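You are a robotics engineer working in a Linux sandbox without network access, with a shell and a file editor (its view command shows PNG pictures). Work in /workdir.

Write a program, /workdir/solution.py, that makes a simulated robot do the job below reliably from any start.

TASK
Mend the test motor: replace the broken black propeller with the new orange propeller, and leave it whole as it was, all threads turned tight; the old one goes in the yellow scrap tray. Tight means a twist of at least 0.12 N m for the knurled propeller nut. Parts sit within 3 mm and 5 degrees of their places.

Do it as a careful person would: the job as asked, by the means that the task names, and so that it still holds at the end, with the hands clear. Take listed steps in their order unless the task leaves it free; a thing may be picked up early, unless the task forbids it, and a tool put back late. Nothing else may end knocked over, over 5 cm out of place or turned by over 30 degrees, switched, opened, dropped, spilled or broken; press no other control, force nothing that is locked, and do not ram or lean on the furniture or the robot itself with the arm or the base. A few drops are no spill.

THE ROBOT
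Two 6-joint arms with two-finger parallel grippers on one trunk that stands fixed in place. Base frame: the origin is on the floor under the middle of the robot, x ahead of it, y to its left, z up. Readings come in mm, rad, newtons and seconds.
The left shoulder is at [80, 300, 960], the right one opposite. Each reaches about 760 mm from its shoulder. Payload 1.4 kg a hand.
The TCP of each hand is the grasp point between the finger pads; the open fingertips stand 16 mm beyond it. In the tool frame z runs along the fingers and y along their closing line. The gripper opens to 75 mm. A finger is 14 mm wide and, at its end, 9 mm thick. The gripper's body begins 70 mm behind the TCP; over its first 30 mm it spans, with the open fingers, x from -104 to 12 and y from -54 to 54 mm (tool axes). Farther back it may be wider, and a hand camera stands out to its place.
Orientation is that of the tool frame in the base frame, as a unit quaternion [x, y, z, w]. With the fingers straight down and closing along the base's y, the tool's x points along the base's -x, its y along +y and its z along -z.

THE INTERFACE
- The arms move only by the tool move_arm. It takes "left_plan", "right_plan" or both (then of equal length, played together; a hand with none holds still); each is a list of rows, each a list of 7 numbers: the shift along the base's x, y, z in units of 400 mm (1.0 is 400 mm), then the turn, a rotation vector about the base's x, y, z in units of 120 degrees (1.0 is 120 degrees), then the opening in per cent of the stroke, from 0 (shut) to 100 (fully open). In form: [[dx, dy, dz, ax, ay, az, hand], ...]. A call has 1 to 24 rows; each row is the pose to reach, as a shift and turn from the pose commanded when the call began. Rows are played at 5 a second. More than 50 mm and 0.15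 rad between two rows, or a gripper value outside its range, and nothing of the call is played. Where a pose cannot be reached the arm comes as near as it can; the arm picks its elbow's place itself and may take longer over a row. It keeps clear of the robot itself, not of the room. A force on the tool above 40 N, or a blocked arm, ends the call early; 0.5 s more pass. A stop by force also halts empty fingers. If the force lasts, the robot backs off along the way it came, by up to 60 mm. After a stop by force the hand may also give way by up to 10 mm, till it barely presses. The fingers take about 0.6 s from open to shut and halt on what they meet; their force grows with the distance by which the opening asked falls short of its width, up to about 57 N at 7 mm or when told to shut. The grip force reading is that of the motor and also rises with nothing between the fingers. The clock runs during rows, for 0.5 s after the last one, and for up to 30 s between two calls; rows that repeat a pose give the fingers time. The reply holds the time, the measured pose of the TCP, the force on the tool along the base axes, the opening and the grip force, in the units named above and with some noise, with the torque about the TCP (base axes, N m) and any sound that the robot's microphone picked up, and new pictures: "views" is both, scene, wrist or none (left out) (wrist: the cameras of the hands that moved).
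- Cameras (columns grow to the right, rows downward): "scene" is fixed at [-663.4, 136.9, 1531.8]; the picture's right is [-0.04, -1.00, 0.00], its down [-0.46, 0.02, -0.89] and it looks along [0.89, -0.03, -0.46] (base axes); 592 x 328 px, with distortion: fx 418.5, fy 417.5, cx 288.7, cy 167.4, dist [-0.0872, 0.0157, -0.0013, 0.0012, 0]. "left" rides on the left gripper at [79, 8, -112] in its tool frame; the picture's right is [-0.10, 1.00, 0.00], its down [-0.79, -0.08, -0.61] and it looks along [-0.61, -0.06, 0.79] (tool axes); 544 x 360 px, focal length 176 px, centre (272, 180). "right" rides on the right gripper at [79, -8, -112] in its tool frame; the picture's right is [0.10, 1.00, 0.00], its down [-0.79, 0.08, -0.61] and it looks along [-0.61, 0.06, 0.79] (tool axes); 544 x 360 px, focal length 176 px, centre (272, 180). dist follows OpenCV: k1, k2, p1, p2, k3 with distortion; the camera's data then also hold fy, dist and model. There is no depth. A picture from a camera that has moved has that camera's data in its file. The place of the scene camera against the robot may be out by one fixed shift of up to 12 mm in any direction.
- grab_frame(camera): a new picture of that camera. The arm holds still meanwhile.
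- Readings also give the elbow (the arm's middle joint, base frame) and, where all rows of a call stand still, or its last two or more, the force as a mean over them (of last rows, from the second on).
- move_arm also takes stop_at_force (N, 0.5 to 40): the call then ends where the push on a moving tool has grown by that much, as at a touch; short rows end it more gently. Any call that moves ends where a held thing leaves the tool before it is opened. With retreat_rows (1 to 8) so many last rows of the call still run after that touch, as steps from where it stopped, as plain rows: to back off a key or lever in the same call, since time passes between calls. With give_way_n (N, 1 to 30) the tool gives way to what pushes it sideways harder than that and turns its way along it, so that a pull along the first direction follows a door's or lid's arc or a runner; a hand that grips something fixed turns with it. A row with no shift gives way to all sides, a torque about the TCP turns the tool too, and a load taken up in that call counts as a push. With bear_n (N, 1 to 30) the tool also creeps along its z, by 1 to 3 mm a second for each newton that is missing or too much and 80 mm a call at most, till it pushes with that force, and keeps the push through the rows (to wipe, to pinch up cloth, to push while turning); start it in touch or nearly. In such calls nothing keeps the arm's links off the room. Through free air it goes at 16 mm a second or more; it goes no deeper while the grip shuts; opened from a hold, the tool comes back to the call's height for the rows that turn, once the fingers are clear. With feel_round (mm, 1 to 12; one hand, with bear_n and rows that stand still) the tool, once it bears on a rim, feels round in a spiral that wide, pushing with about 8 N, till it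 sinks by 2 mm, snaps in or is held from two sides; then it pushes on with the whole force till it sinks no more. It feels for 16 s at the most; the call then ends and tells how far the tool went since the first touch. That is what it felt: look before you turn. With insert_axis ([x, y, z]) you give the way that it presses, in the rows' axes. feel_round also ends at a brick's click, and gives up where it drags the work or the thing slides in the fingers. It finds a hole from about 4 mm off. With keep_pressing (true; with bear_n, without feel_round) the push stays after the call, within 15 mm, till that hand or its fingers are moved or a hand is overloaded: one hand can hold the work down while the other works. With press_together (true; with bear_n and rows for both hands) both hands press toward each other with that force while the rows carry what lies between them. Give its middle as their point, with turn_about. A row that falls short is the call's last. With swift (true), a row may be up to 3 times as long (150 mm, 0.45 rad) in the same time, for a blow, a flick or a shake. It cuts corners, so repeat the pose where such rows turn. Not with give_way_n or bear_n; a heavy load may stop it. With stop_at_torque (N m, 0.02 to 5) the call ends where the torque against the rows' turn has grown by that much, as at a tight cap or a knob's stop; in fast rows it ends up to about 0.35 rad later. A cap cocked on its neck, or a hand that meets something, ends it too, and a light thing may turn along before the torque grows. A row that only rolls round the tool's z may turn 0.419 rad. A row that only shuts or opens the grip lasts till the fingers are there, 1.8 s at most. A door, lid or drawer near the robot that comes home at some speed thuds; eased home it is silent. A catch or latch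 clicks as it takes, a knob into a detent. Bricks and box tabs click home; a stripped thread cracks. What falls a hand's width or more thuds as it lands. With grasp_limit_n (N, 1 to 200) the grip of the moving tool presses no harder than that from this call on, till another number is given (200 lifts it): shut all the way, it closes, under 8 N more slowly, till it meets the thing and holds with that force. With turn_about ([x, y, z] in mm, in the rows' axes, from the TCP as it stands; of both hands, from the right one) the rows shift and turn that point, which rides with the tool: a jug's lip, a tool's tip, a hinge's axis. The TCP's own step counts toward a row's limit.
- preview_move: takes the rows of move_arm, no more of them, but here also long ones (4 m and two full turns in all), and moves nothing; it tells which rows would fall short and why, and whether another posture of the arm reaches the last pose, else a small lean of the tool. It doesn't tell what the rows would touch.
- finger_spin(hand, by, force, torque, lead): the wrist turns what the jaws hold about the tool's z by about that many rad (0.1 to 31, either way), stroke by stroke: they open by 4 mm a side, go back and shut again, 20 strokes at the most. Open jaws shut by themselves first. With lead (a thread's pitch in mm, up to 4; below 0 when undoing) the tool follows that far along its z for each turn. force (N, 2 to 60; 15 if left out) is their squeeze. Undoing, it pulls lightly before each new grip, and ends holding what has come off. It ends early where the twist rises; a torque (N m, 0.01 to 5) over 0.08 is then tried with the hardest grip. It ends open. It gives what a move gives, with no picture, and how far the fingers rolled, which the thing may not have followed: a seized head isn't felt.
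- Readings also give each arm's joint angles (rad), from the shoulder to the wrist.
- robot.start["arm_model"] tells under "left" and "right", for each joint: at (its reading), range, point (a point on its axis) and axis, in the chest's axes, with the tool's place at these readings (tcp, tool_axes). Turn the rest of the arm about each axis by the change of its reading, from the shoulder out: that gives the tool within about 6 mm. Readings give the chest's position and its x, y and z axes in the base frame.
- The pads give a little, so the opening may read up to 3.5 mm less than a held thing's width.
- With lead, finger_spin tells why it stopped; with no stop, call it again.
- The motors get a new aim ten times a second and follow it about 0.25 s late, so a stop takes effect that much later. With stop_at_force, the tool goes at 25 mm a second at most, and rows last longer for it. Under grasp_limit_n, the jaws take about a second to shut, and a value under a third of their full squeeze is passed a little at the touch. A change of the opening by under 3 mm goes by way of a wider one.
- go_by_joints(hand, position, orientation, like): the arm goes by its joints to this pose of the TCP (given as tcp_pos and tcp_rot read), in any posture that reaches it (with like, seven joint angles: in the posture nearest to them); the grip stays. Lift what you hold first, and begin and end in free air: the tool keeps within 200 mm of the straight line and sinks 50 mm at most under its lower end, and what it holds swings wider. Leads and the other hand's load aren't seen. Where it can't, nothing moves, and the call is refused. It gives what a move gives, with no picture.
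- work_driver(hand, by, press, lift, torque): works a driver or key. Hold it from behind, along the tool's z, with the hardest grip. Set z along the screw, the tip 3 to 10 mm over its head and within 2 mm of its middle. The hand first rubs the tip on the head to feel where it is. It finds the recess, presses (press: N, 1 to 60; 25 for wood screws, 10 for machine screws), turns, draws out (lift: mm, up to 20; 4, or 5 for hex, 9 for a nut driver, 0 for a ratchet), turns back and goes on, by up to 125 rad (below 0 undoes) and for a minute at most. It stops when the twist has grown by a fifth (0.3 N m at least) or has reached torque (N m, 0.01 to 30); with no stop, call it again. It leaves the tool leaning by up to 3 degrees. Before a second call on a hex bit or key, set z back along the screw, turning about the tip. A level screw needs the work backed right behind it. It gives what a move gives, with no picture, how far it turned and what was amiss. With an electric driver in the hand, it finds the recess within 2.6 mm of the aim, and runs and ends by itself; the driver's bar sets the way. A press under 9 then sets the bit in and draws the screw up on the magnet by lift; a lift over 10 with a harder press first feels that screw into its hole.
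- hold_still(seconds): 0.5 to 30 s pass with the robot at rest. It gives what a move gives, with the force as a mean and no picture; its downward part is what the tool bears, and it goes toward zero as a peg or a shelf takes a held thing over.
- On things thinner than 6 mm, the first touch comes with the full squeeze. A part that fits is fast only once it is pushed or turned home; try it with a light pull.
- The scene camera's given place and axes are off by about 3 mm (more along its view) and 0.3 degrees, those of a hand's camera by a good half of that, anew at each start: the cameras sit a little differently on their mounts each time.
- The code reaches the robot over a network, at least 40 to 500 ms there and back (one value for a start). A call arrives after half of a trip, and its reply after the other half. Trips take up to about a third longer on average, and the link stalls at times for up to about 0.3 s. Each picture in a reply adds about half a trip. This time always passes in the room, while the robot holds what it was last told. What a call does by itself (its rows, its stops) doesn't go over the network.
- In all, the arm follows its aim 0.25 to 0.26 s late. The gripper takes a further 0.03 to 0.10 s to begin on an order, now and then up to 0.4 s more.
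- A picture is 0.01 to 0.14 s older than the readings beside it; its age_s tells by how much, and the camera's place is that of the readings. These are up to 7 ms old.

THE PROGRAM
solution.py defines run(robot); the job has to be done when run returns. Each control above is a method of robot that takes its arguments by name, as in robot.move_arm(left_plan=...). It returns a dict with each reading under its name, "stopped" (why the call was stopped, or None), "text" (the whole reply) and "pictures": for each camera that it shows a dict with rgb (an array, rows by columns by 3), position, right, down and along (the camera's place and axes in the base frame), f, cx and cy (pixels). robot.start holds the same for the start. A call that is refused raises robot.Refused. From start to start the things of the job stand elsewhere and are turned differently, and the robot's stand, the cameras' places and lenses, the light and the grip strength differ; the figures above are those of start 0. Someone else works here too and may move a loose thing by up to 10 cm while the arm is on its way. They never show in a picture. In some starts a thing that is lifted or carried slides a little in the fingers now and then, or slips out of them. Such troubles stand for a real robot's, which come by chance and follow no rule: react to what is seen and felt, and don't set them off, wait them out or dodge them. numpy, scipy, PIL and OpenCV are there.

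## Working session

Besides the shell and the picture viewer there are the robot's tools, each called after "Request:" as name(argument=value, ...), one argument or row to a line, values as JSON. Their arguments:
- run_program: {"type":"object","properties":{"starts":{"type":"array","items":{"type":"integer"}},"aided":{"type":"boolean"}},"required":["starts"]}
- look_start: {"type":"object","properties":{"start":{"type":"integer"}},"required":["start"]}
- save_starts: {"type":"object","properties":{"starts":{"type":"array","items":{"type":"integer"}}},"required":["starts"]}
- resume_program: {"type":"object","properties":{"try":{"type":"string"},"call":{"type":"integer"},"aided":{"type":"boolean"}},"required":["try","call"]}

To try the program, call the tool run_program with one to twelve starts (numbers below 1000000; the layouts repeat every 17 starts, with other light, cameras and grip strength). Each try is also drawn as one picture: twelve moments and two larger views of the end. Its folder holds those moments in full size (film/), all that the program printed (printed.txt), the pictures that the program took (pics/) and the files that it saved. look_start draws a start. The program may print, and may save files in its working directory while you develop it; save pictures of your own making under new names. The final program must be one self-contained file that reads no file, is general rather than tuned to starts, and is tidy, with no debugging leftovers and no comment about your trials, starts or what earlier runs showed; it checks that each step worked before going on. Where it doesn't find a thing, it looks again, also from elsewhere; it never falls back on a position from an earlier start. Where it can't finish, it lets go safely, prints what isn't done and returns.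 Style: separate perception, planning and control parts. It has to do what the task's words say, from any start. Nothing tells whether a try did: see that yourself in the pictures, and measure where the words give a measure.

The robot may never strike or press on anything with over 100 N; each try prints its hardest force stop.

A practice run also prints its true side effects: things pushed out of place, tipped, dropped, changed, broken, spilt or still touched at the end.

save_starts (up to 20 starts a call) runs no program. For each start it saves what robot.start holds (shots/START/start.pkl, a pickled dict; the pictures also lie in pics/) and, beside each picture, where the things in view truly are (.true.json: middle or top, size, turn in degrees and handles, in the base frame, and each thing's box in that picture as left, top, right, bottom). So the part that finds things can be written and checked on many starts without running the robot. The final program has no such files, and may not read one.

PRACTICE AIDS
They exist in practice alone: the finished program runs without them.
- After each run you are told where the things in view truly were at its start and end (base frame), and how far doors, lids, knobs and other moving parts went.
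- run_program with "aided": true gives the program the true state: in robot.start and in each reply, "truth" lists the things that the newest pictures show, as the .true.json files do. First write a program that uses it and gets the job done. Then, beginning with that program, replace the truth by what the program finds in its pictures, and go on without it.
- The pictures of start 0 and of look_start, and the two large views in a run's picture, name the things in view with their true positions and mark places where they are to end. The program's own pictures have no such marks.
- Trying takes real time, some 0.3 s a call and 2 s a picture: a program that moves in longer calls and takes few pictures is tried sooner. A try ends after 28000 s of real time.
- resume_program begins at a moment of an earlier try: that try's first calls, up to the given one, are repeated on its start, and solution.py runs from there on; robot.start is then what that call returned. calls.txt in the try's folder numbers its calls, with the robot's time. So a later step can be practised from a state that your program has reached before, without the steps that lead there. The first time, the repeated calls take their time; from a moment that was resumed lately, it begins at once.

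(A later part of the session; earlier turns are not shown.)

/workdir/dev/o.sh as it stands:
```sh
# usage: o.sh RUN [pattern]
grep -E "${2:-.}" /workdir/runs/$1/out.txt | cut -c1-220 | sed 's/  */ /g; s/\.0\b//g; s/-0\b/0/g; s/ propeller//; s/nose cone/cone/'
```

Request:
run_program(
  starts=[58,59,60,61,62,63,64,65,66,67,68,69],
  aided=true,
)

```text
start 58: the program ran to its end; ended at 2628 s after 1097 calls; force stops 0; side effects: none; picture: runs/049_start58/film.png
truly, at the start (base frame, mm): orange propeller middle [483.0, -231.0, 771.0], turned -99.0 degrees; red nose cone middle [400.0, -110.0, 871.0], turned -90.0 degrees; broken black propeller middle [400.0, -100.0, 843.0], turned -90.0 degrees; scrap tray top [450.0, 100.0, 744.0], turned -90.0 degrees; propeller holder middle [483.0, -231.0, 759.0], turned -99.0 degrees; yellow servo middle [505.0, -390.0, 763.0], turned -93.0 degrees; green servo middle [505.0, -450.0, 763.0], turned -88.0 degrees; white servo horn middle [590.0, -395.0, 757.0], turned -90.0 degrees; yellow scrap tray middle [450.0, 100.0, 755.0], turned -90.0 degrees; plywood deck middle [375.0, -520.0, 781.0], turned -90.0 degrees; red servo middle [505.0, -510.0, 763.0], turned -86.0 degrees; horn holder middle [590.0, -450.0, 748.0], turned -90.0 degrees; white servo horn middle [590.0, -505.0, 757.0], turned -90.0 degrees; black clamp strap middle [545.0, -610.0, 747.0], turned -87.0 degrees; propeller leaflet middle [709.0, -52.0, 873.0], turned -88.0 degrees; radio deck leaflet middle [734.0, -520.0, 873.0], turned -90.0 degrees
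truly, at the end (base frame, mm): orange propeller middle [400.0, -110.0, 843.0], turned -89.0 degrees; red nose cone middle [400.0, -110.0, 871.0], turned -90.0 degrees; broken black propeller middle [447.0, 94.0, 749.0], turned -179.0 degrees; scrap tray top [449.0, 97.0, 744.0], turned -90.0 degrees; propeller holder middle [483.0, -231.0, 759.0], turned -99.0 degrees; yellow servo middle [505.0, -390.0, 763.0], turned -93.0 degrees; green servo middle [505.0, -450.0, 763.0], turned -88.0 degrees; plywood deck middle [375.0, -520.0, 781.0], turned -90.0 degrees; white servo horn middle [590.0, -395.0, 757.0], turned -90.0 degrees; red servo middle [505.0, -510.0, 763.0], turned -86.0 degrees; white servo horn middle [590.0, -450.0, 757.0], turned -90.0 degrees; horn holder middle [590.0, -450.0, 748.0], turned -90.0 degrees; yellow scrap tray middle [449.0, 97.0, 755.0], turned -90.0 degrees; white servo horn middle [590.0, -505.0, 757.0], turned -90.0 degrees; black clamp strap middle [545.0, -610.0, 747.0], turned -87.0 degrees

start 59: the program ran to its end; ended at 1577 s after 802 calls; force stops 0; side effects: prop broken was dropped, not set down; picture: runs/049_start59/film.png
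truly, at the start (base frame, mm): orange propeller middle [501.0, -16.0, 771.0], turned -102.0 degrees; red nose cone middle [400.0, -60.0, 871.0], turned -90.0 degrees; broken black propeller middle [400.0, -50.0, 843.0], turned -90.0 degrees; scrap tray top [450.0, 150.0, 744.0], turned -90.0 degrees; yellow servo middle [505.0, -340.0, 763.0], turned -93.0 degrees; green servo middle [505.0, -400.0, 763.0], turned -88.0 degrees; yellow scrap tray middle [450.0, 150.0, 755.0], turned -90.0 degrees; plywood deck middle [375.0, -470.0, 781.0], turned -90.0 degrees; red servo middle [505.0, -460.0, 763.0], turned -86.0 degrees; white servo horn middle [590.0, -345.0, 757.0], turned -90.0 degrees; white servo horn middle [590.0, -400.0, 757.0], turned -90.0 degrees; horn holder middle [590.0, -400.0, 748.0], turned -90.0 degrees; propeller holder middle [501.0, -16.0, 759.0], turned -102.0 degrees; black clamp strap middle [545.0, -560.0, 747.0], turned -87.0 degrees; grey receiver middle [410.0, -645.0, 752.0], turned -94.0 degrees; blue radio battery middle [340.0, -645.0, 752.0], turned -85.0 degrees
truly, at the end (base frame, mm): orange propeller middle [400.0, -60.0, 843.0], turned 91.0 degrees; red nose cone middle [400.0, -60.0, 871.0], turned 141.0 degrees; broken black propeller middle [448.0, 144.0, 749.0], turned 179.0 degrees; scrap tray top [452.0, 146.0, 744.0], turned -90.0 degrees; yellow servo middle [505.0, -340.0, 763.0], turned -93.0 degrees; plywood deck middle [375.0, -470.0, 781.0], turned -90.0 degrees; green servo middle [505.0, -400.0, 763.0], turned -88.0 degrees; red servo middle [505.0, -460.0, 763.0], turned -86.0 degrees; white servo horn middle [590.0, -345.0, 757.0], turned -90.0 degrees; white servo horn middle [590.0, -400.0, 757.0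], turned -90.0 degrees; horn holder middle [590.0, -400.0, 748.0], turned -90.0 degrees; yellow scrap tray middle [452.0, 146.0, 755.0], turned -90.0 degrees; white servo horn middle [590.0, -455.0, 757.0], turned -90.0 degrees; propeller holder middle [506.0, -8.0, 759.0], turned -101.0 degrees; black clamp strap middle [545.0, -560.0, 747.0], turned -87.0 degrees; blue radio battery middle [340.0, -645.0, 752.0], turned -85.0 degrees

start 60: the program ran to its end; ended at 1310 s after 609 calls; force stops 0; side effects: none; picture: runs/049_start60/film.png
truly, at the start (base frame, mm): orange propeller middle [553.0, -89.0, 771.0], turned -112.0 degrees; red nose cone middle [400.0, 40.0, 871.0], turned -90.0 degrees; broken black propeller middle [400.0, 50.0, 843.0], turned -90.0 degrees; scrap tray top [450.0, 250.0, 744.0], turned -90.0 degrees; plywood deck middle [375.0, -370.0, 781.0], turned -90.0 degrees; yellow scrap tray middle [450.0, 250.0, 755.0], turned -90.0 degrees; green servo middle [505.0, -300.0, 763.0], turned -88.0 degrees; yellow servo middle [505.0, -240.0, 763.0], turned -93.0 degrees; red servo middle [505.0, -360.0, 763.0], turned -86.0 degrees; white servo horn middle [590.0, -300.0, 757.0], turned -90.0 degrees; white servo horn middle [590.0, -245.0, 757.0], turned -90.0 degrees; white servo horn middle [590.0, -355.0, 757.0], turned -90.0 degrees; horn holder middle [590.0, -300.0, 748.0], turned -90.0 degrees; black clamp strap middle [545.0, -460.0, 747.0], turned -87.0 degrees; grey receiver middle [410.0, -545.0, 752.0], turned -94.0 degrees; blue radio battery middle [340.0, -545.0, 752.0], turned -85.0 degrees
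truly, at the end (base frame, mm): orange propeller middle [400.0, 41.0, 843.0], turned 90.0 degrees; red nose cone middle [400.0, 40.0, 871.0], turned 32.0 degrees; broken black propeller middle [449.0, 250.0, 749.0], turned -1.0 degrees; scrap tray top [450.0, 250.0, 744.0], turned -90.0 degrees; plywood deck middle [375.0, -370.0, 781.0], turned -90.0 degrees; blue radio battery middle [340.0, -545.0, 752.0], turned -85.0 degrees; grey receiver middle [410.0, -545.0, 752.0], turned -94.0 degrees; yellow scrap tray middle [450.0, 250.0, 755.0], turned -90.0 degrees; red servo middle [505.0, -360.0, 763.0], turned -86.0 degrees; green servo middle [505.0, -300.0, 763.0], turned -88.0 degrees; yellow servo middle [505.0, -240.0, 763.0], turned -93.0 degrees; black clamp strap middle [545.0, -460.0, 747.0], turned -87.0 degrees; white servo horn middle [590.0, -355.0, 757.0], turned -90.0 degrees; white servo horn middle [590.0, -300.0, 757.0], turned -90.0 degrees; horn holder middle [590.0, -300.0, 748.0], turned -90.0 degrees; white servo horn middle [590.0, -245.0, 757.0], turned -90.0 degrees

start 61: the program ran to its end; ended at 1283 s after 581 calls; force stops 0; side effects: none; picture: runs/049_start61/film.png
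truly, at the start (base frame, mm): orange propeller middle [479.0, -93.0, 771.0], turned -95.0 degrees; red nose cone middle [400.0, -60.0, 871.0], turned -90.0 degrees; broken black propeller middle [400.0, -50.0, 843.0], turned -90.0 degrees; scrap tray top [450.0, 150.0, 744.0], turned -90.0 degrees; yellow servo middle [505.0, -340.0, 763.0], turned -93.0 degrees; green servo middle [505.0, -400.0, 763.0], turned -88.0 degrees; yellow scrap tray middle [450.0, 150.0, 755.0], turned -90.0 degrees; plywood deck middle [375.0, -470.0, 781.0], turned -90.0 degrees; red servo middle [505.0, -460.0, 763.0], turned -86.0 degrees; white servo horn middle [590.0, -345.0, 757.0], turned -90.0 degrees; white servo horn middle [590.0, -400.0, 757.0], turned -90.0 degrees; horn holder middle [590.0, -400.0, 748.0], turned -90.0 degrees; propeller holder middle [479.0, -93.0, 759.0], turned -95.0 degrees; black clamp strap middle [545.0, -560.0, 747.0], turned -87.0 degrees; grey receiver middle [410.0, -645.0, 752.0], turned -94.0 degrees; radio deck leaflet middle [734.0, -470.0, 873.0], turned -90.0 degrees
truly, at the end (base frame, mm): orange propeller middle [400.0, -60.0, 843.0], turned 90.0 degrees; red nose cone middle [400.0, -60.0, 871.0], turned -90.0 degrees; broken black propeller middle [438.0, 126.0, 749.0], turned -174.0 degrees; scrap tray top [450.0, 150.0, 744.0], turned -90.0 degrees; yellow servo middle [505.0, -340.0, 763.0], turned -93.0 degrees; plywood deck middle [375.0, -470.0, 781.0], turned -90.0 degrees; green servo middle [505.0, -400.0, 763.0], turned -88.0 degrees; red servo middle [505.0, -460.0, 763.0], turned -86.0 degrees; white servo horn middle [590.0, -345.0, 757.0], turned -90.0 degrees; propeller holder middle [480.0, -93.0, 759.0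], turned -95.0 degrees; yellow scrap tray middle [450.0, 150.0, 755.0], turned -90.0 degrees; white servo horn middle [590.0, -400.0, 757.0], turned -90.0 degrees; horn holder middle [590.0, -400.0, 748.0], turned -90.0 degrees; black clamp strap middle [545.0, -560.0, 747.0], turned -87.0 degrees; blue radio battery middle [340.0, -645.0, 752.0], turned -85.0 degrees; grey receiver middle [410.0, -645.0, 752.0], turned -94.0 degrees

start 62: the program ran to its end; ended at 1445 s after 678 calls; force stops 0; side effects: none; picture: runs/049_start62/film.png
truly, at the start (base frame, mm): orange propeller middle [609.0, -56.0, 771.0], turned -107.0 degrees; red nose cone middle [450.0, -60.0, 871.0], turned -90.0 degrees; broken black propeller middle [450.0, -50.0, 843.0], turned -90.0 degrees; scrap tray top [500.0, 150.0, 744.0], turned -90.0 degrees; yellow servo middle [555.0, -340.0, 763.0], turned -93.0 degrees; plywood deck middle [425.0, -470.0, 781.0], turned -90.0 degrees; green servo middle [555.0, -400.0, 763.0], turned -88.0 degrees; yellow scrap tray middle [500.0, 150.0, 755.0], turned -90.0 degrees; red servo middle [555.0, -460.0, 763.0], turned -86.0 degrees; white servo horn middle [640.0, -345.0, 757.0], turned -90.0 degrees; white servo horn middle [640.0, -400.0, 757.0], turned -90.0 degrees; horn holder middle [640.0, -400.0, 748.0], turned -90.0 degrees; white servo horn middle [640.0, -455.0, 757.0], turned -90.0 degrees; propeller holder middle [609.0, -56.0, 759.0], turned -107.0 degrees; black clamp strap middle [595.0, -560.0, 747.0], turned -87.0 degrees; blue radio battery middle [390.0, -645.0, 752.0], turned -85.0 degrees
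truly, at the end (base frame, mm): orange propeller middle [450.0, -60.0, 843.0], turned -88.0 degrees; red nose cone middle [450.0, -60.0, 871.0], turned -174.0 degrees; broken black propeller middle [487.0, 153.0, 749.0], turned -167.0 degrees; scrap tray top [500.0, 150.0, 744.0], turned -90.0 degrees; plywood deck middle [425.0, -470.0, 781.0], turned -90.0 degrees; yellow servo middle [555.0, -340.0, 763.0], turned -93.0 degrees; green servo middle [555.0, -400.0, 763.0], turned -88.0 degrees; red servo middle [555.0, -460.0, 763.0], turned -86.0 degrees; white servo horn middle [640.0, -345.0, 757.0], turned -90.0 degrees; yellow scrap tray middle [500.0, 150.0, 755.0], turned -90.0 degrees; white servo horn middle [640.0, -400.0, 757.0], turned -90.0 degrees; horn holder middle [640.0, -400.0, 748.0], turned -90.0 degrees; white servo horn middle [640.0, -455.0, 757.0], turned -90.0 degrees; blue radio battery middle [390.0, -645.0, 752.0], turned -85.0 degrees; propeller holder middle [608.0, -56.0, 759.0], turned -107.0 degrees; grey receiver middle [460.0, -645.0, 752.0], turned -94.0 degrees

start 63: the program ran to its end; ended at 1157 s after 595 calls; force stops 0; side effects: none; picture: runs/049_start63/film.png
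truly, at the start (base frame, mm): orange propeller middle [491.0, 88.0, 771.0], turned -19.0 degrees; red nose cone middle [361.0, 134.0, 871.0], turned -45.0 degrees; broken black propeller middle [354.0, 141.0, 843.0], turned -45.0 degrees; scrap tray top [247.0, 318.0, 744.0], turned -45.0 degrees; propeller leaflet middle [536.0, 402.0, 873.0], turned -43.0 degrees; yellow scrap tray middle [247.0, 318.0, 755.0], turned -45.0 degrees; propeller holder middle [491.0, 88.0, 759.0], turned -19.0 degrees; plywood deck middle [633.0, -173.0, 781.0], turned -45.0 degrees; blue radio battery middle [732.0, -322.0, 752.0], turned -40.0 degrees; yellow servo middle [633.0, 11.0, 763.0], turned -48.0 degrees; white servo horn middle [696.0, 67.0, 757.0], turned -45.0 degrees; grey receiver middle [781.0, -272.0, 752.0], turned -49.0 degrees; green servo middle [675.0, -32.0, 763.0], turned -43.0 degrees; red servo middle [718.0, -74.0, 763.0], turned -41.0 degrees
truly, at the end (base frame, mm): orange propeller middle [360.0, 135.0, 843.0], turned -45.0 degrees; red nose cone middle [361.0, 134.0, 871.0], turned -16.0 degrees; broken black propeller middle [264.0, 333.0, 749.0], turned 45.0 degrees; scrap tray top [248.0, 317.0, 744.0], turned -45.0 degrees; yellow scrap tray middle [248.0, 317.0, 755.0], turned -45.0 degrees; propeller leaflet middle [536.0, 402.0, 873.0], turned -43.0 degrees; propeller holder middle [491.0, 89.0, 759.0], turned -19.0 degrees

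start 64: the program ran to its end; ended at 1503 s after 626 calls; force stops 0; side effects: none; picture: runs/049_start64/film.png
truly, at the start (base frame, mm): orange propeller middle [479.0, -183.0, 771.0], turned -81.0 degrees; red nose cone middle [450.0, -60.0, 871.0], turned -90.0 degrees; broken black propeller middle [450.0, -50.0, 843.0], turned -90.0 degrees; scrap tray top [500.0, 150.0, 744.0], turned -90.0 degrees; propeller holder middle [479.0, -183.0, 759.0], turned -81.0 degrees; yellow servo middle [555.0, -340.0, 763.0], turned -93.0 degrees; plywood deck middle [425.0, -470.0, 781.0], turned -90.0 degrees; green servo middle [555.0, -400.0, 763.0], turned -88.0 degrees; yellow scrap tray middle [500.0, 150.0, 755.0], turned -90.0 degrees; red servo middle [555.0, -460.0, 763.0], turned -86.0 degrees; white servo horn middle [640.0, -345.0, 757.0], turned -90.0 degrees; white servo horn middle [640.0, -400.0, 757.0], turned -90.0 degrees; horn holder middle [640.0, -400.0, 748.0], turned -90.0 degrees; black clamp strap middle [595.0, -560.0, 747.0], turned -87.0 degrees; blue radio battery middle [390.0, -645.0, 752.0], turned -85.0 degrees; grey receiver middle [460.0, -645.0, 752.0], turned -94.0 degrees
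truly, at the end (base frame, mm): orange propeller middle [450.0, -59.0, 843.0], turned -79.0 degrees; red nose cone middle [450.0, -60.0, 871.0], turned -121.0 degrees; broken black propeller middle [498.0, 154.0, 749.0], turned 179.0 degrees; scrap tray top [502.0, 155.0, 744.0], turned -91.0 degrees; propeller holder middle [479.0, -183.0, 759.0], turned -81.0 degrees; plywood deck middle [425.0, -470.0, 781.0], turned -90.0 degrees; yellow servo middle [555.0, -340.0, 763.0], turned -93.0 degrees; green servo middle [555.0, -400.0, 763.0], turned -88.0 degrees; red servo middle [555.0, -460.0, 763.0], turned -86.0 degrees; yellow scrap tray middle [502.0, 155.0, 755.0], turned -91.0 degrees; white servo horn middle [640.0, -345.0, 757.0], turned -90.0 degrees; white servo horn middle [640.0, -400.0, 757.0], turned -90.0 degrees; horn holder middle [640.0, -400.0, 748.0], turned -90.0 degrees; blue radio battery middle [390.0, -645.0, 752.0], turned -85.0 degrees; grey receiver middle [460.0, -645.0, 752.0], turned -94.0 degrees; black clamp strap middle [595.0, -560.0, 747.0], turned -87.0 degrees

start 65: the program ran to its end; ended at 1243 s after 589 calls; force stops 0; side effects: none; picture: runs/049_start65/film.png
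truly, at the start (base frame, mm): orange propeller middle [634.0, -79.0, 771.0], turned -85.0 degrees; red nose cone middle [450.0, -60.0, 871.0], turned -90.0 degrees; broken black propeller middle [450.0, -50.0, 843.0], turned -90.0 degrees; scrap tray top [500.0, 150.0, 744.0], turned -90.0 degrees; yellow servo middle [555.0, -340.0, 763.0], turned -93.0 degrees; plywood deck middle [425.0, -470.0, 781.0], turned -90.0 degrees; green servo middle [555.0, -400.0, 763.0], turned -88.0 degrees; yellow scrap tray middle [500.0, 150.0, 755.0], turned -90.0 degrees; red servo middle [555.0, -460.0, 763.0], turned -86.0 degrees; white servo horn middle [640.0, -345.0, 757.0], turned -90.0 degrees; white servo horn middle [640.0, -400.0, 757.0], turned -90.0 degrees; horn holder middle [640.0, -400.0, 748.0], turned -90.0 degrees; propeller holder middle [634.0, -79.0, 759.0], turned -85.0 degrees; black clamp strap middle [595.0, -560.0, 747.0], turned -87.0 degrees; blue radio battery middle [390.0, -645.0, 752.0], turned -85.0 degrees; grey receiver middle [460.0, -645.0, 752.0], turned -94.0 degrees
truly, at the end (base frame, mm): orange propeller middle [450.0, -60.0, 843.0], turned 91.0 degrees; red nose cone middle [450.0, -60.0, 871.0], turned -8.0 degrees; broken black propeller middle [500.0, 148.0, 749.0], turned 177.0 degrees; scrap tray top [500.0, 150.0, 744.0], turned -90.0 degrees; plywood deck middle [425.0, -470.0, 781.0], turned -90.0 degrees; yellow servo middle [555.0, -340.0, 763.0], turned -93.0 degrees; green servo middle [555.0, -400.0, 763.0], turned -88.0 degrees; red servo middle [555.0, -460.0, 763.0], turned -86.0 degrees; white servo horn middle [640.0, -345.0, 757.0], turned -90.0 degrees; yellow scrap tray middle [500.0, 150.0, 755.0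], turned -90.0 degrees; white servo horn middle [640.0, -400.0, 757.0], turned -90.0 degrees; horn holder middle [640.0, -400.0, 748.0], turned -90.0 degrees; blue radio battery middle [390.0, -645.0, 752.0], turned -85.0 degrees; grey receiver middle [460.0, -645.0, 752.0], turned -94.0 degrees; black clamp strap middle [595.0, -560.0, 747.0], turned -87.0 degrees; propeller holder middle [635.0, -79.0, 759.0], turned -85.0 degrees

start 66: the program ran to its end; ended at 1394 s after 655 calls; force stops 0; side effects: none; picture: runs/049_start66/film.png
truly, at the start (base frame, mm): orange propeller middle [439.0, -284.0, 771.0], turned -93.0 degrees; red nose cone middle [400.0, -160.0, 871.0], turned -90.0 degrees; broken black propeller middle [400.0, -150.0, 843.0], turned -90.0 degrees; scrap tray top [450.0, 50.0, 744.0], turned -90.0 degrees; propeller holder middle [439.0, -284.0, 759.0], turned -93.0 degrees; yellow servo middle [505.0, -440.0, 763.0], turned -93.0 degrees; green servo middle [505.0, -500.0, 763.0], turned -88.0 degrees; yellow scrap tray middle [450.0, 50.0, 755.0], turned -90.0 degrees; plywood deck middle [375.0, -570.0, 781.0], turned -90.0 degrees; white servo horn middle [590.0, -500.0, 757.0], turned -90.0 degrees; red servo middle [505.0, -560.0, 763.0], turned -86.0 degrees; horn holder middle [590.0, -500.0, 748.0], turned -90.0 degrees; white servo horn middle [590.0, -555.0, 757.0], turned -90.0 degrees; propeller leaflet middle [707.0, -92.0, 873.0], turned -90.0 degrees; black clamp strap middle [545.0, -660.0, 747.0], turned -87.0 degrees; radio deck leaflet middle [734.0, -570.0, 873.0], turned -90.0 degrees
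truly, at the end (base frame, mm): orange propeller middle [400.0, -160.0, 843.0], turned -89.0 degrees; red nose cone middle [400.0, -160.0, 871.0], turned 149.0 degrees; broken black propeller middle [450.0, 50.0, 749.0], turned -180.0 degrees; scrap tray top [450.0, 50.0, 744.0], turned -90.0 degrees; propeller holder middle [438.0, -285.0, 759.0], turned -93.0 degrees; yellow servo middle [505.0, -440.0, 763.0], turned -93.0 degrees; green servo middle [505.0, -500.0, 763.0], turned -88.0 degrees; plywood deck middle [375.0, -570.0, 781.0], turned -90.0 degrees; red servo middle [505.0, -560.0, 763.0], turned -86.0 degrees; white servo horn middle [590.0, -500.0, 757.0], turned -90.0 degrees; horn holder middle [590.0, -500.0, 748.0], turned -90.0 degrees; white servo horn middle [590.0, -555.0, 757.0], turned -90.0 degrees; yellow scrap tray middle [450.0, 50.0, 755.0], turned -90.0 degrees; propeller leaflet middle [707.0, -92.0, 873.0], turned -90.0 degrees

start 67: the program ran to its end; ended at 1715 s after 770 calls; force stops 0; side effects: none; picture: runs/049_start67/film.png
truly, at the start (base frame, mm): orange propeller middle [544.0, -213.0, 771.0], turned -105.0 degrees; red nose cone middle [450.0, -160.0, 871.0], turned -90.0 degrees; broken black propeller middle [450.0, -150.0, 843.0], turned -90.0 degrees; scrap tray top [500.0, 50.0, 744.0], turned -90.0 degrees; propeller holder middle [544.0, -213.0, 759.0], turned -105.0 degrees; yellow servo middle [555.0, -440.0, 763.0], turned -93.0 degrees; green servo middle [555.0, -500.0, 763.0], turned -88.0 degrees; plywood deck middle [425.0, -570.0, 781.0], turned -90.0 degrees; yellow scrap tray middle [500.0, 50.0, 755.0], turned -90.0 degrees; red servo middle [555.0, -560.0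, 763.0], turned -86.0 degrees; horn holder middle [640.0, -500.0, 748.0], turned -90.0 degrees; white servo horn middle [640.0, -555.0, 757.0], turned -90.0 degrees; propeller leaflet middle [772.0, -85.0, 873.0], turned -92.0 degrees; black clamp strap middle [595.0, -660.0, 747.0], turned -87.0 degrees
truly, at the end (base frame, mm): orange propeller middle [450.0, -160.0, 843.0], turned -90.0 degrees; knurled propeller nut middle [450.0, -160.0, 855.0], turned -22.0 degrees; red nose cone middle [433.0, -294.0, 755.0], turned 159.0 degrees; broken black propeller middle [500.0, 52.0, 749.0], turned 180.0 degrees; scrap tray top [500.0, 50.0, 744.0], turned -90.0 degrees; propeller holder middle [545.0, -217.0, 759.0], turned -107.0 degrees; yellow servo middle [555.0, -440.0, 763.0], turned -93.0 degrees; plywood deck middle [425.0, -570.0, 781.0], turned -90.0 degrees; green servo middle [555.0, -500.0, 763.0], turned -88.0 degrees; red servo middle [555.0, -560.0, 763.0], turned -86.0 degrees; horn holder middle [640.0, -500.0, 748.0], turned -90.0 degrees

start 68: the program ran to its end; ended at 1244 s after 646 calls; force stops 0; side effects: none; picture: runs/049_start68/film.png
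truly, at the start (base frame, mm): orange propeller middle [584.0, 179.0, 771.0], turned -38.0 degrees; red nose cone middle [396.0, 170.0, 871.0], turned -45.0 degrees; broken black propeller middle [389.0, 176.0, 843.0], turned -45.0 degrees; yellow scrap tray middle [283.0, 354.0, 755.0], turned -45.0 degrees; propeller leaflet middle [584.0, 440.0, 873.0], turned -48.0 degrees; propeller holder middle [584.0, 179.0, 759.0], turned -38.0 degrees; plywood deck middle [668.0, -138.0, 781.0], turned -45.0 degrees; blue radio battery middle [767.0, -286.0, 752.0], turned -40.0 degrees; yellow servo middle [668.0, 46.0, 763.0], turned -48.0 degrees; white servo horn middle [732.0, 103.0, 757.0], turned -45.0 degrees; grey receiver middle [817.0, -237.0, 752.0], turned -49.0 degrees
truly, at the end (base frame, mm): orange propeller middle [395.0, 170.0, 843.0], turned -45.0 degrees; red nose cone middle [396.0, 170.0, 871.0], turned -43.0 degrees; yellow scrap tray middle [283.0, 354.0, 755.0], turned -45.0 degrees; propeller leaflet middle [585.0, 440.0, 873.0], turned -48.0 degrees; propeller holder middle [581.0, 178.0, 759.0], turned -38.0 degrees

start 69: the program ran to its end; ended at 2451 s after 1122 calls; force stops 0; side effects: none; picture: runs/049_start69/film.png
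truly, at the start (base frame, mm): orange propeller middle [588.0, -147.0, 771.0], turned -104.0 degrees; red nose cone middle [450.0, -60.0, 871.0], turned -90.0 degrees; broken black propeller middle [450.0, -50.0, 843.0], turned -90.0 degrees; scrap tray top [500.0, 150.0, 744.0], turned -90.0 degrees; yellow servo middle [555.0, -340.0, 763.0], turned -93.0 degrees; plywood deck middle [425.0, -470.0, 781.0], turned -90.0 degrees; green servo middle [555.0, -400.0, 763.0], turned -88.0 degrees; yellow scrap tray middle [500.0, 150.0, 755.0], turned -90.0 degrees; red servo middle [555.0, -460.0, 763.0], turned -86.0 degrees; white servo horn middle [640.0, -345.0, 757.0], turned -90.0 degrees; propeller holder middle [588.0, -147.0, 759.0], turned -104.0 degrees; white servo horn middle [640.0, -400.0, 757.0], turned -90.0 degrees; horn holder middle [640.0, -400.0, 748.0], turned -90.0 degrees; white servo horn middle [640.0, -455.0, 757.0], turned -90.0 degrees; black clamp strap middle [595.0, -560.0, 747.0], turned -87.0 degrees; blue radio battery middle [390.0, -645.0, 752.0], turned -85.0 degrees
truly, at the end (base frame, mm): orange propeller middle [449.0, -60.0, 843.0], turned 91.0 degrees; red nose cone middle [450.0, -60.0, 871.0], turned -21.0 degrees; broken black propeller middle [483.0, 152.0, 749.0], turned -178.0 degrees; scrap tray top [500.0, 150.0, 744.0], turned -90.0 degrees; plywood deck middle [425.0, -470.0, 781.0], turned -90.0 degrees; yellow servo middle [555.0, -340.0, 763.0], turned -93.0 degrees; green servo middle [555.0, -400.0, 763.0], turned -88.0 degrees; red servo middle [555.0, -460.0, 763.0], turned -86.0 degrees; propeller holder middle [590.0, -147.0, 759.0], turned -103.0 degrees; white servo horn middle [640.0, -345.0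, 757.0], turned -90.0 degrees; yellow scrap tray middle [500.0, 150.0, 755.0], turned -90.0 degrees; white servo horn middle [640.0, -400.0, 757.0], turned -90.0 degrees; horn holder middle [640.0, -400.0, 748.0], turned -90.0 degrees; white servo horn middle [640.0, -455.0, 757.0], turned -90.0 degrees; blue radio battery middle [390.0, -645.0, 752.0], turned -85.0 degrees; grey receiver middle [460.0, -645.0, 752.0], turned -94.0 degrees
```

```bash
cd /workdir; ls dev | head -80; wc -l src/*.py; sh dev/o.sh 049_start67 "DROP|Mishap|FOUND|shove|spot|FAILED|Error|Trace" | tail -60
```

```text
__pycache__
ba.py
build.sh
cases_025_start17.pkl
cases_025_start24.pkl
core.py
e1.py
e2.py
e3.py
e4.py
e5.py
e6.py
e7.py
e8.py
e9.py
ed.py
fake.py
final_a.py
final_b.py
fingers.pkl
j.py
j2.py
j3.py
kin.py
lib.py
m-1.png
m.png
m1.png
m2.png
main.py
mont.py
n1.py
o.sh
p1.py
p10.py
p2.py
p3.py
p4.py
p5.py
p6.py
p7.py
p8.py
p9.py
prof.py
q.py
replay.py
rp.py
s.sh
sheet.py
sheet_left0.png
sheet_left1.png
sheet_right0.png
sheet_right1.png
sheet_scene0.png
sheet_scene1.png
src_bak1
src_old
st.py
st2.py
st3.py
sw.py
sw2.py
t1.py
t10.py
t11.py
t2.py
t3.py
t4.py
t5.py
t6.py
t7.py
t8.py
t9.py
tr.py
u1.py
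u2.py
u3.py
u4.py
v1.py
v2.py
   165 src/a_geometry.py
   161 src/b_shapes.py
   503 src/c_perception.py
   336 src/d_planning.py
   281 src/e_control.py
   688 src/f_job.py
  2134 total
 15 36 FOUND orange [93.7 -52.7 27.6] y75 t0.8 TRUE [94 -53 25.5] y-105 t0 1 4 views 0.99
 15 36 FOUND scrap tray [50.2 208 2.1] y0 t1 1 4 views 0.99
 33 76 spot cone [-4 -148 0.4] y-75 t0
 171 364 spot nut [-76 -124 0] y-75 t0
 173 383 DROP nut [-79.5 -108.4 165.6] y-47 t0.1
Mishap: slip.
 184 401 FOUND nut [-79.6 -113.8 0.4] y2 t1.3 TRUE [-79 -113 0] y127 t0 1 2 views 0.92
 199 428 DROP black [5.4 26.3 160] y77 t3.4
Mishap: slip.
 214 467 FOUND black [-130.4 139.1 0.6] y96 t8 TRUE [-131 148 0.5] y-84 t180 2 3 views 0.71
 254 562 spot orange [-100 32 0] y-90 t0
 255 564 DROP orange [82.5 -51.4 145.6] y76 t3.1
Mishap: slip.
 266 585 FOUND orange [44.2 -36.4 7.5] y52 t0.7 TRUE [44 -36 7.5] y-128 t0 1 2 views 0.90
 266 585 shove orange [-6.1 -101.1 23] y104 t0[21.5 27.6 0]
Mishap: the arm was stopped (stopped in row 2 (right hand): the held thing left the tool; the commanded pose is now the measured one).
 293 674 FOUND nut [-79.6 -113.5 -1.4] y1 t1.3 TRUE [-79 -113 0] y127 t0 3 4 views 1.00
 293 674 FOUND cone [45.6 -64.4 25.1] y146 t105.7 TRUE [56 -47 2] y119 t104 4 2 views 0.82
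 295 683 FOUND orange [47.9 -25.5 8] y47 t1.1 TRUE [48 -25 7.5] y-132 t0 5 2 views 0.91
 295 683 shove cone None
Mishap: the cone cannot be got hold of.
 302 714 FOUND cone [44.4 -63.5 28.4] y146 t106.3 TRUE [56 -47 2] y119 t104 1 2 views 1.00
 302 714 shove cone [71.6 -18.5 28] y146 t17.2[-44.1 -64.3 0]
 313 755 FOUND cone [44.5 -63.4 27.5] y146 t106.5 TRUE [56 -47 2] y119 t104 2 3 views 1.00
 313 755 shove cone None
Mishap: the cone cannot be got hold of.
 320 784 FOUND cone [44.5 -63.5 28.1] y146 t106.5 TRUE [56 -47 2] y119 t104 1 2 views 1.00
 320 784 shove cone [71.6 -18.5 27.7] y146 t17.2[-44 -64.4 0]
 331 824 FOUND cone [44.3 -63.4 27.8] y145 t106.1 TRUE [56 -47 2] y119 t104 2 3 views 1.00
 331 824 shove cone [71.7 -18.6 27.5] y145 t17.2[-44.4 -64.1 0]
 348 867 FOUND cone [15.2 -115.4 21.8] y129 t108.7 TRUE [31 -102 -6] y110 t109 1 2 views 1.00
 362 896 spot cone [8.1 -167.9 22.2] y-180 t108.9
 379 959 FOUND cone [5.3 -166.8 22.1] y179 t108.2 TRUE [6 -146 -6] y160 t109 1 2 views 1.00
 401 1001 shove orange [90.1 19.3 24.2] y-133 t5[48.2 50.7 0]
 419 1043 FOUND orange [99.8 32.5 1.2] y50 t3.8 TRUE [99 32 1.5] y-130 t4 1 2 views 0.95
 434 1077 spot orange [-16 -208 0] y0 t0
 720 1574 spot cone [-16.3 -155.9 22.2] y179 t108.9
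 736 1629 FOUND cone [-16.8 -154.9 20.7] y179 t108.4 TRUE [-17 -134 -6] y160 t109 1 2 views 1.00
 749 1653 spot cone [-16.4 -155.9 22.2] y179 t108.9
Mishap: the cone is nowhere to be seen.
Mishap: the cone is nowhere to be seen.
Mishap: the cone is nowhere to be seen.
Mishap: the cone is nowhere to be seen.
Mishap: the cone is nowhere to be seen.
Mishap: the cone is nowhere to be seen.
 767 1710 FAILED
Mishap: the cone is nowhere to be seen.
```

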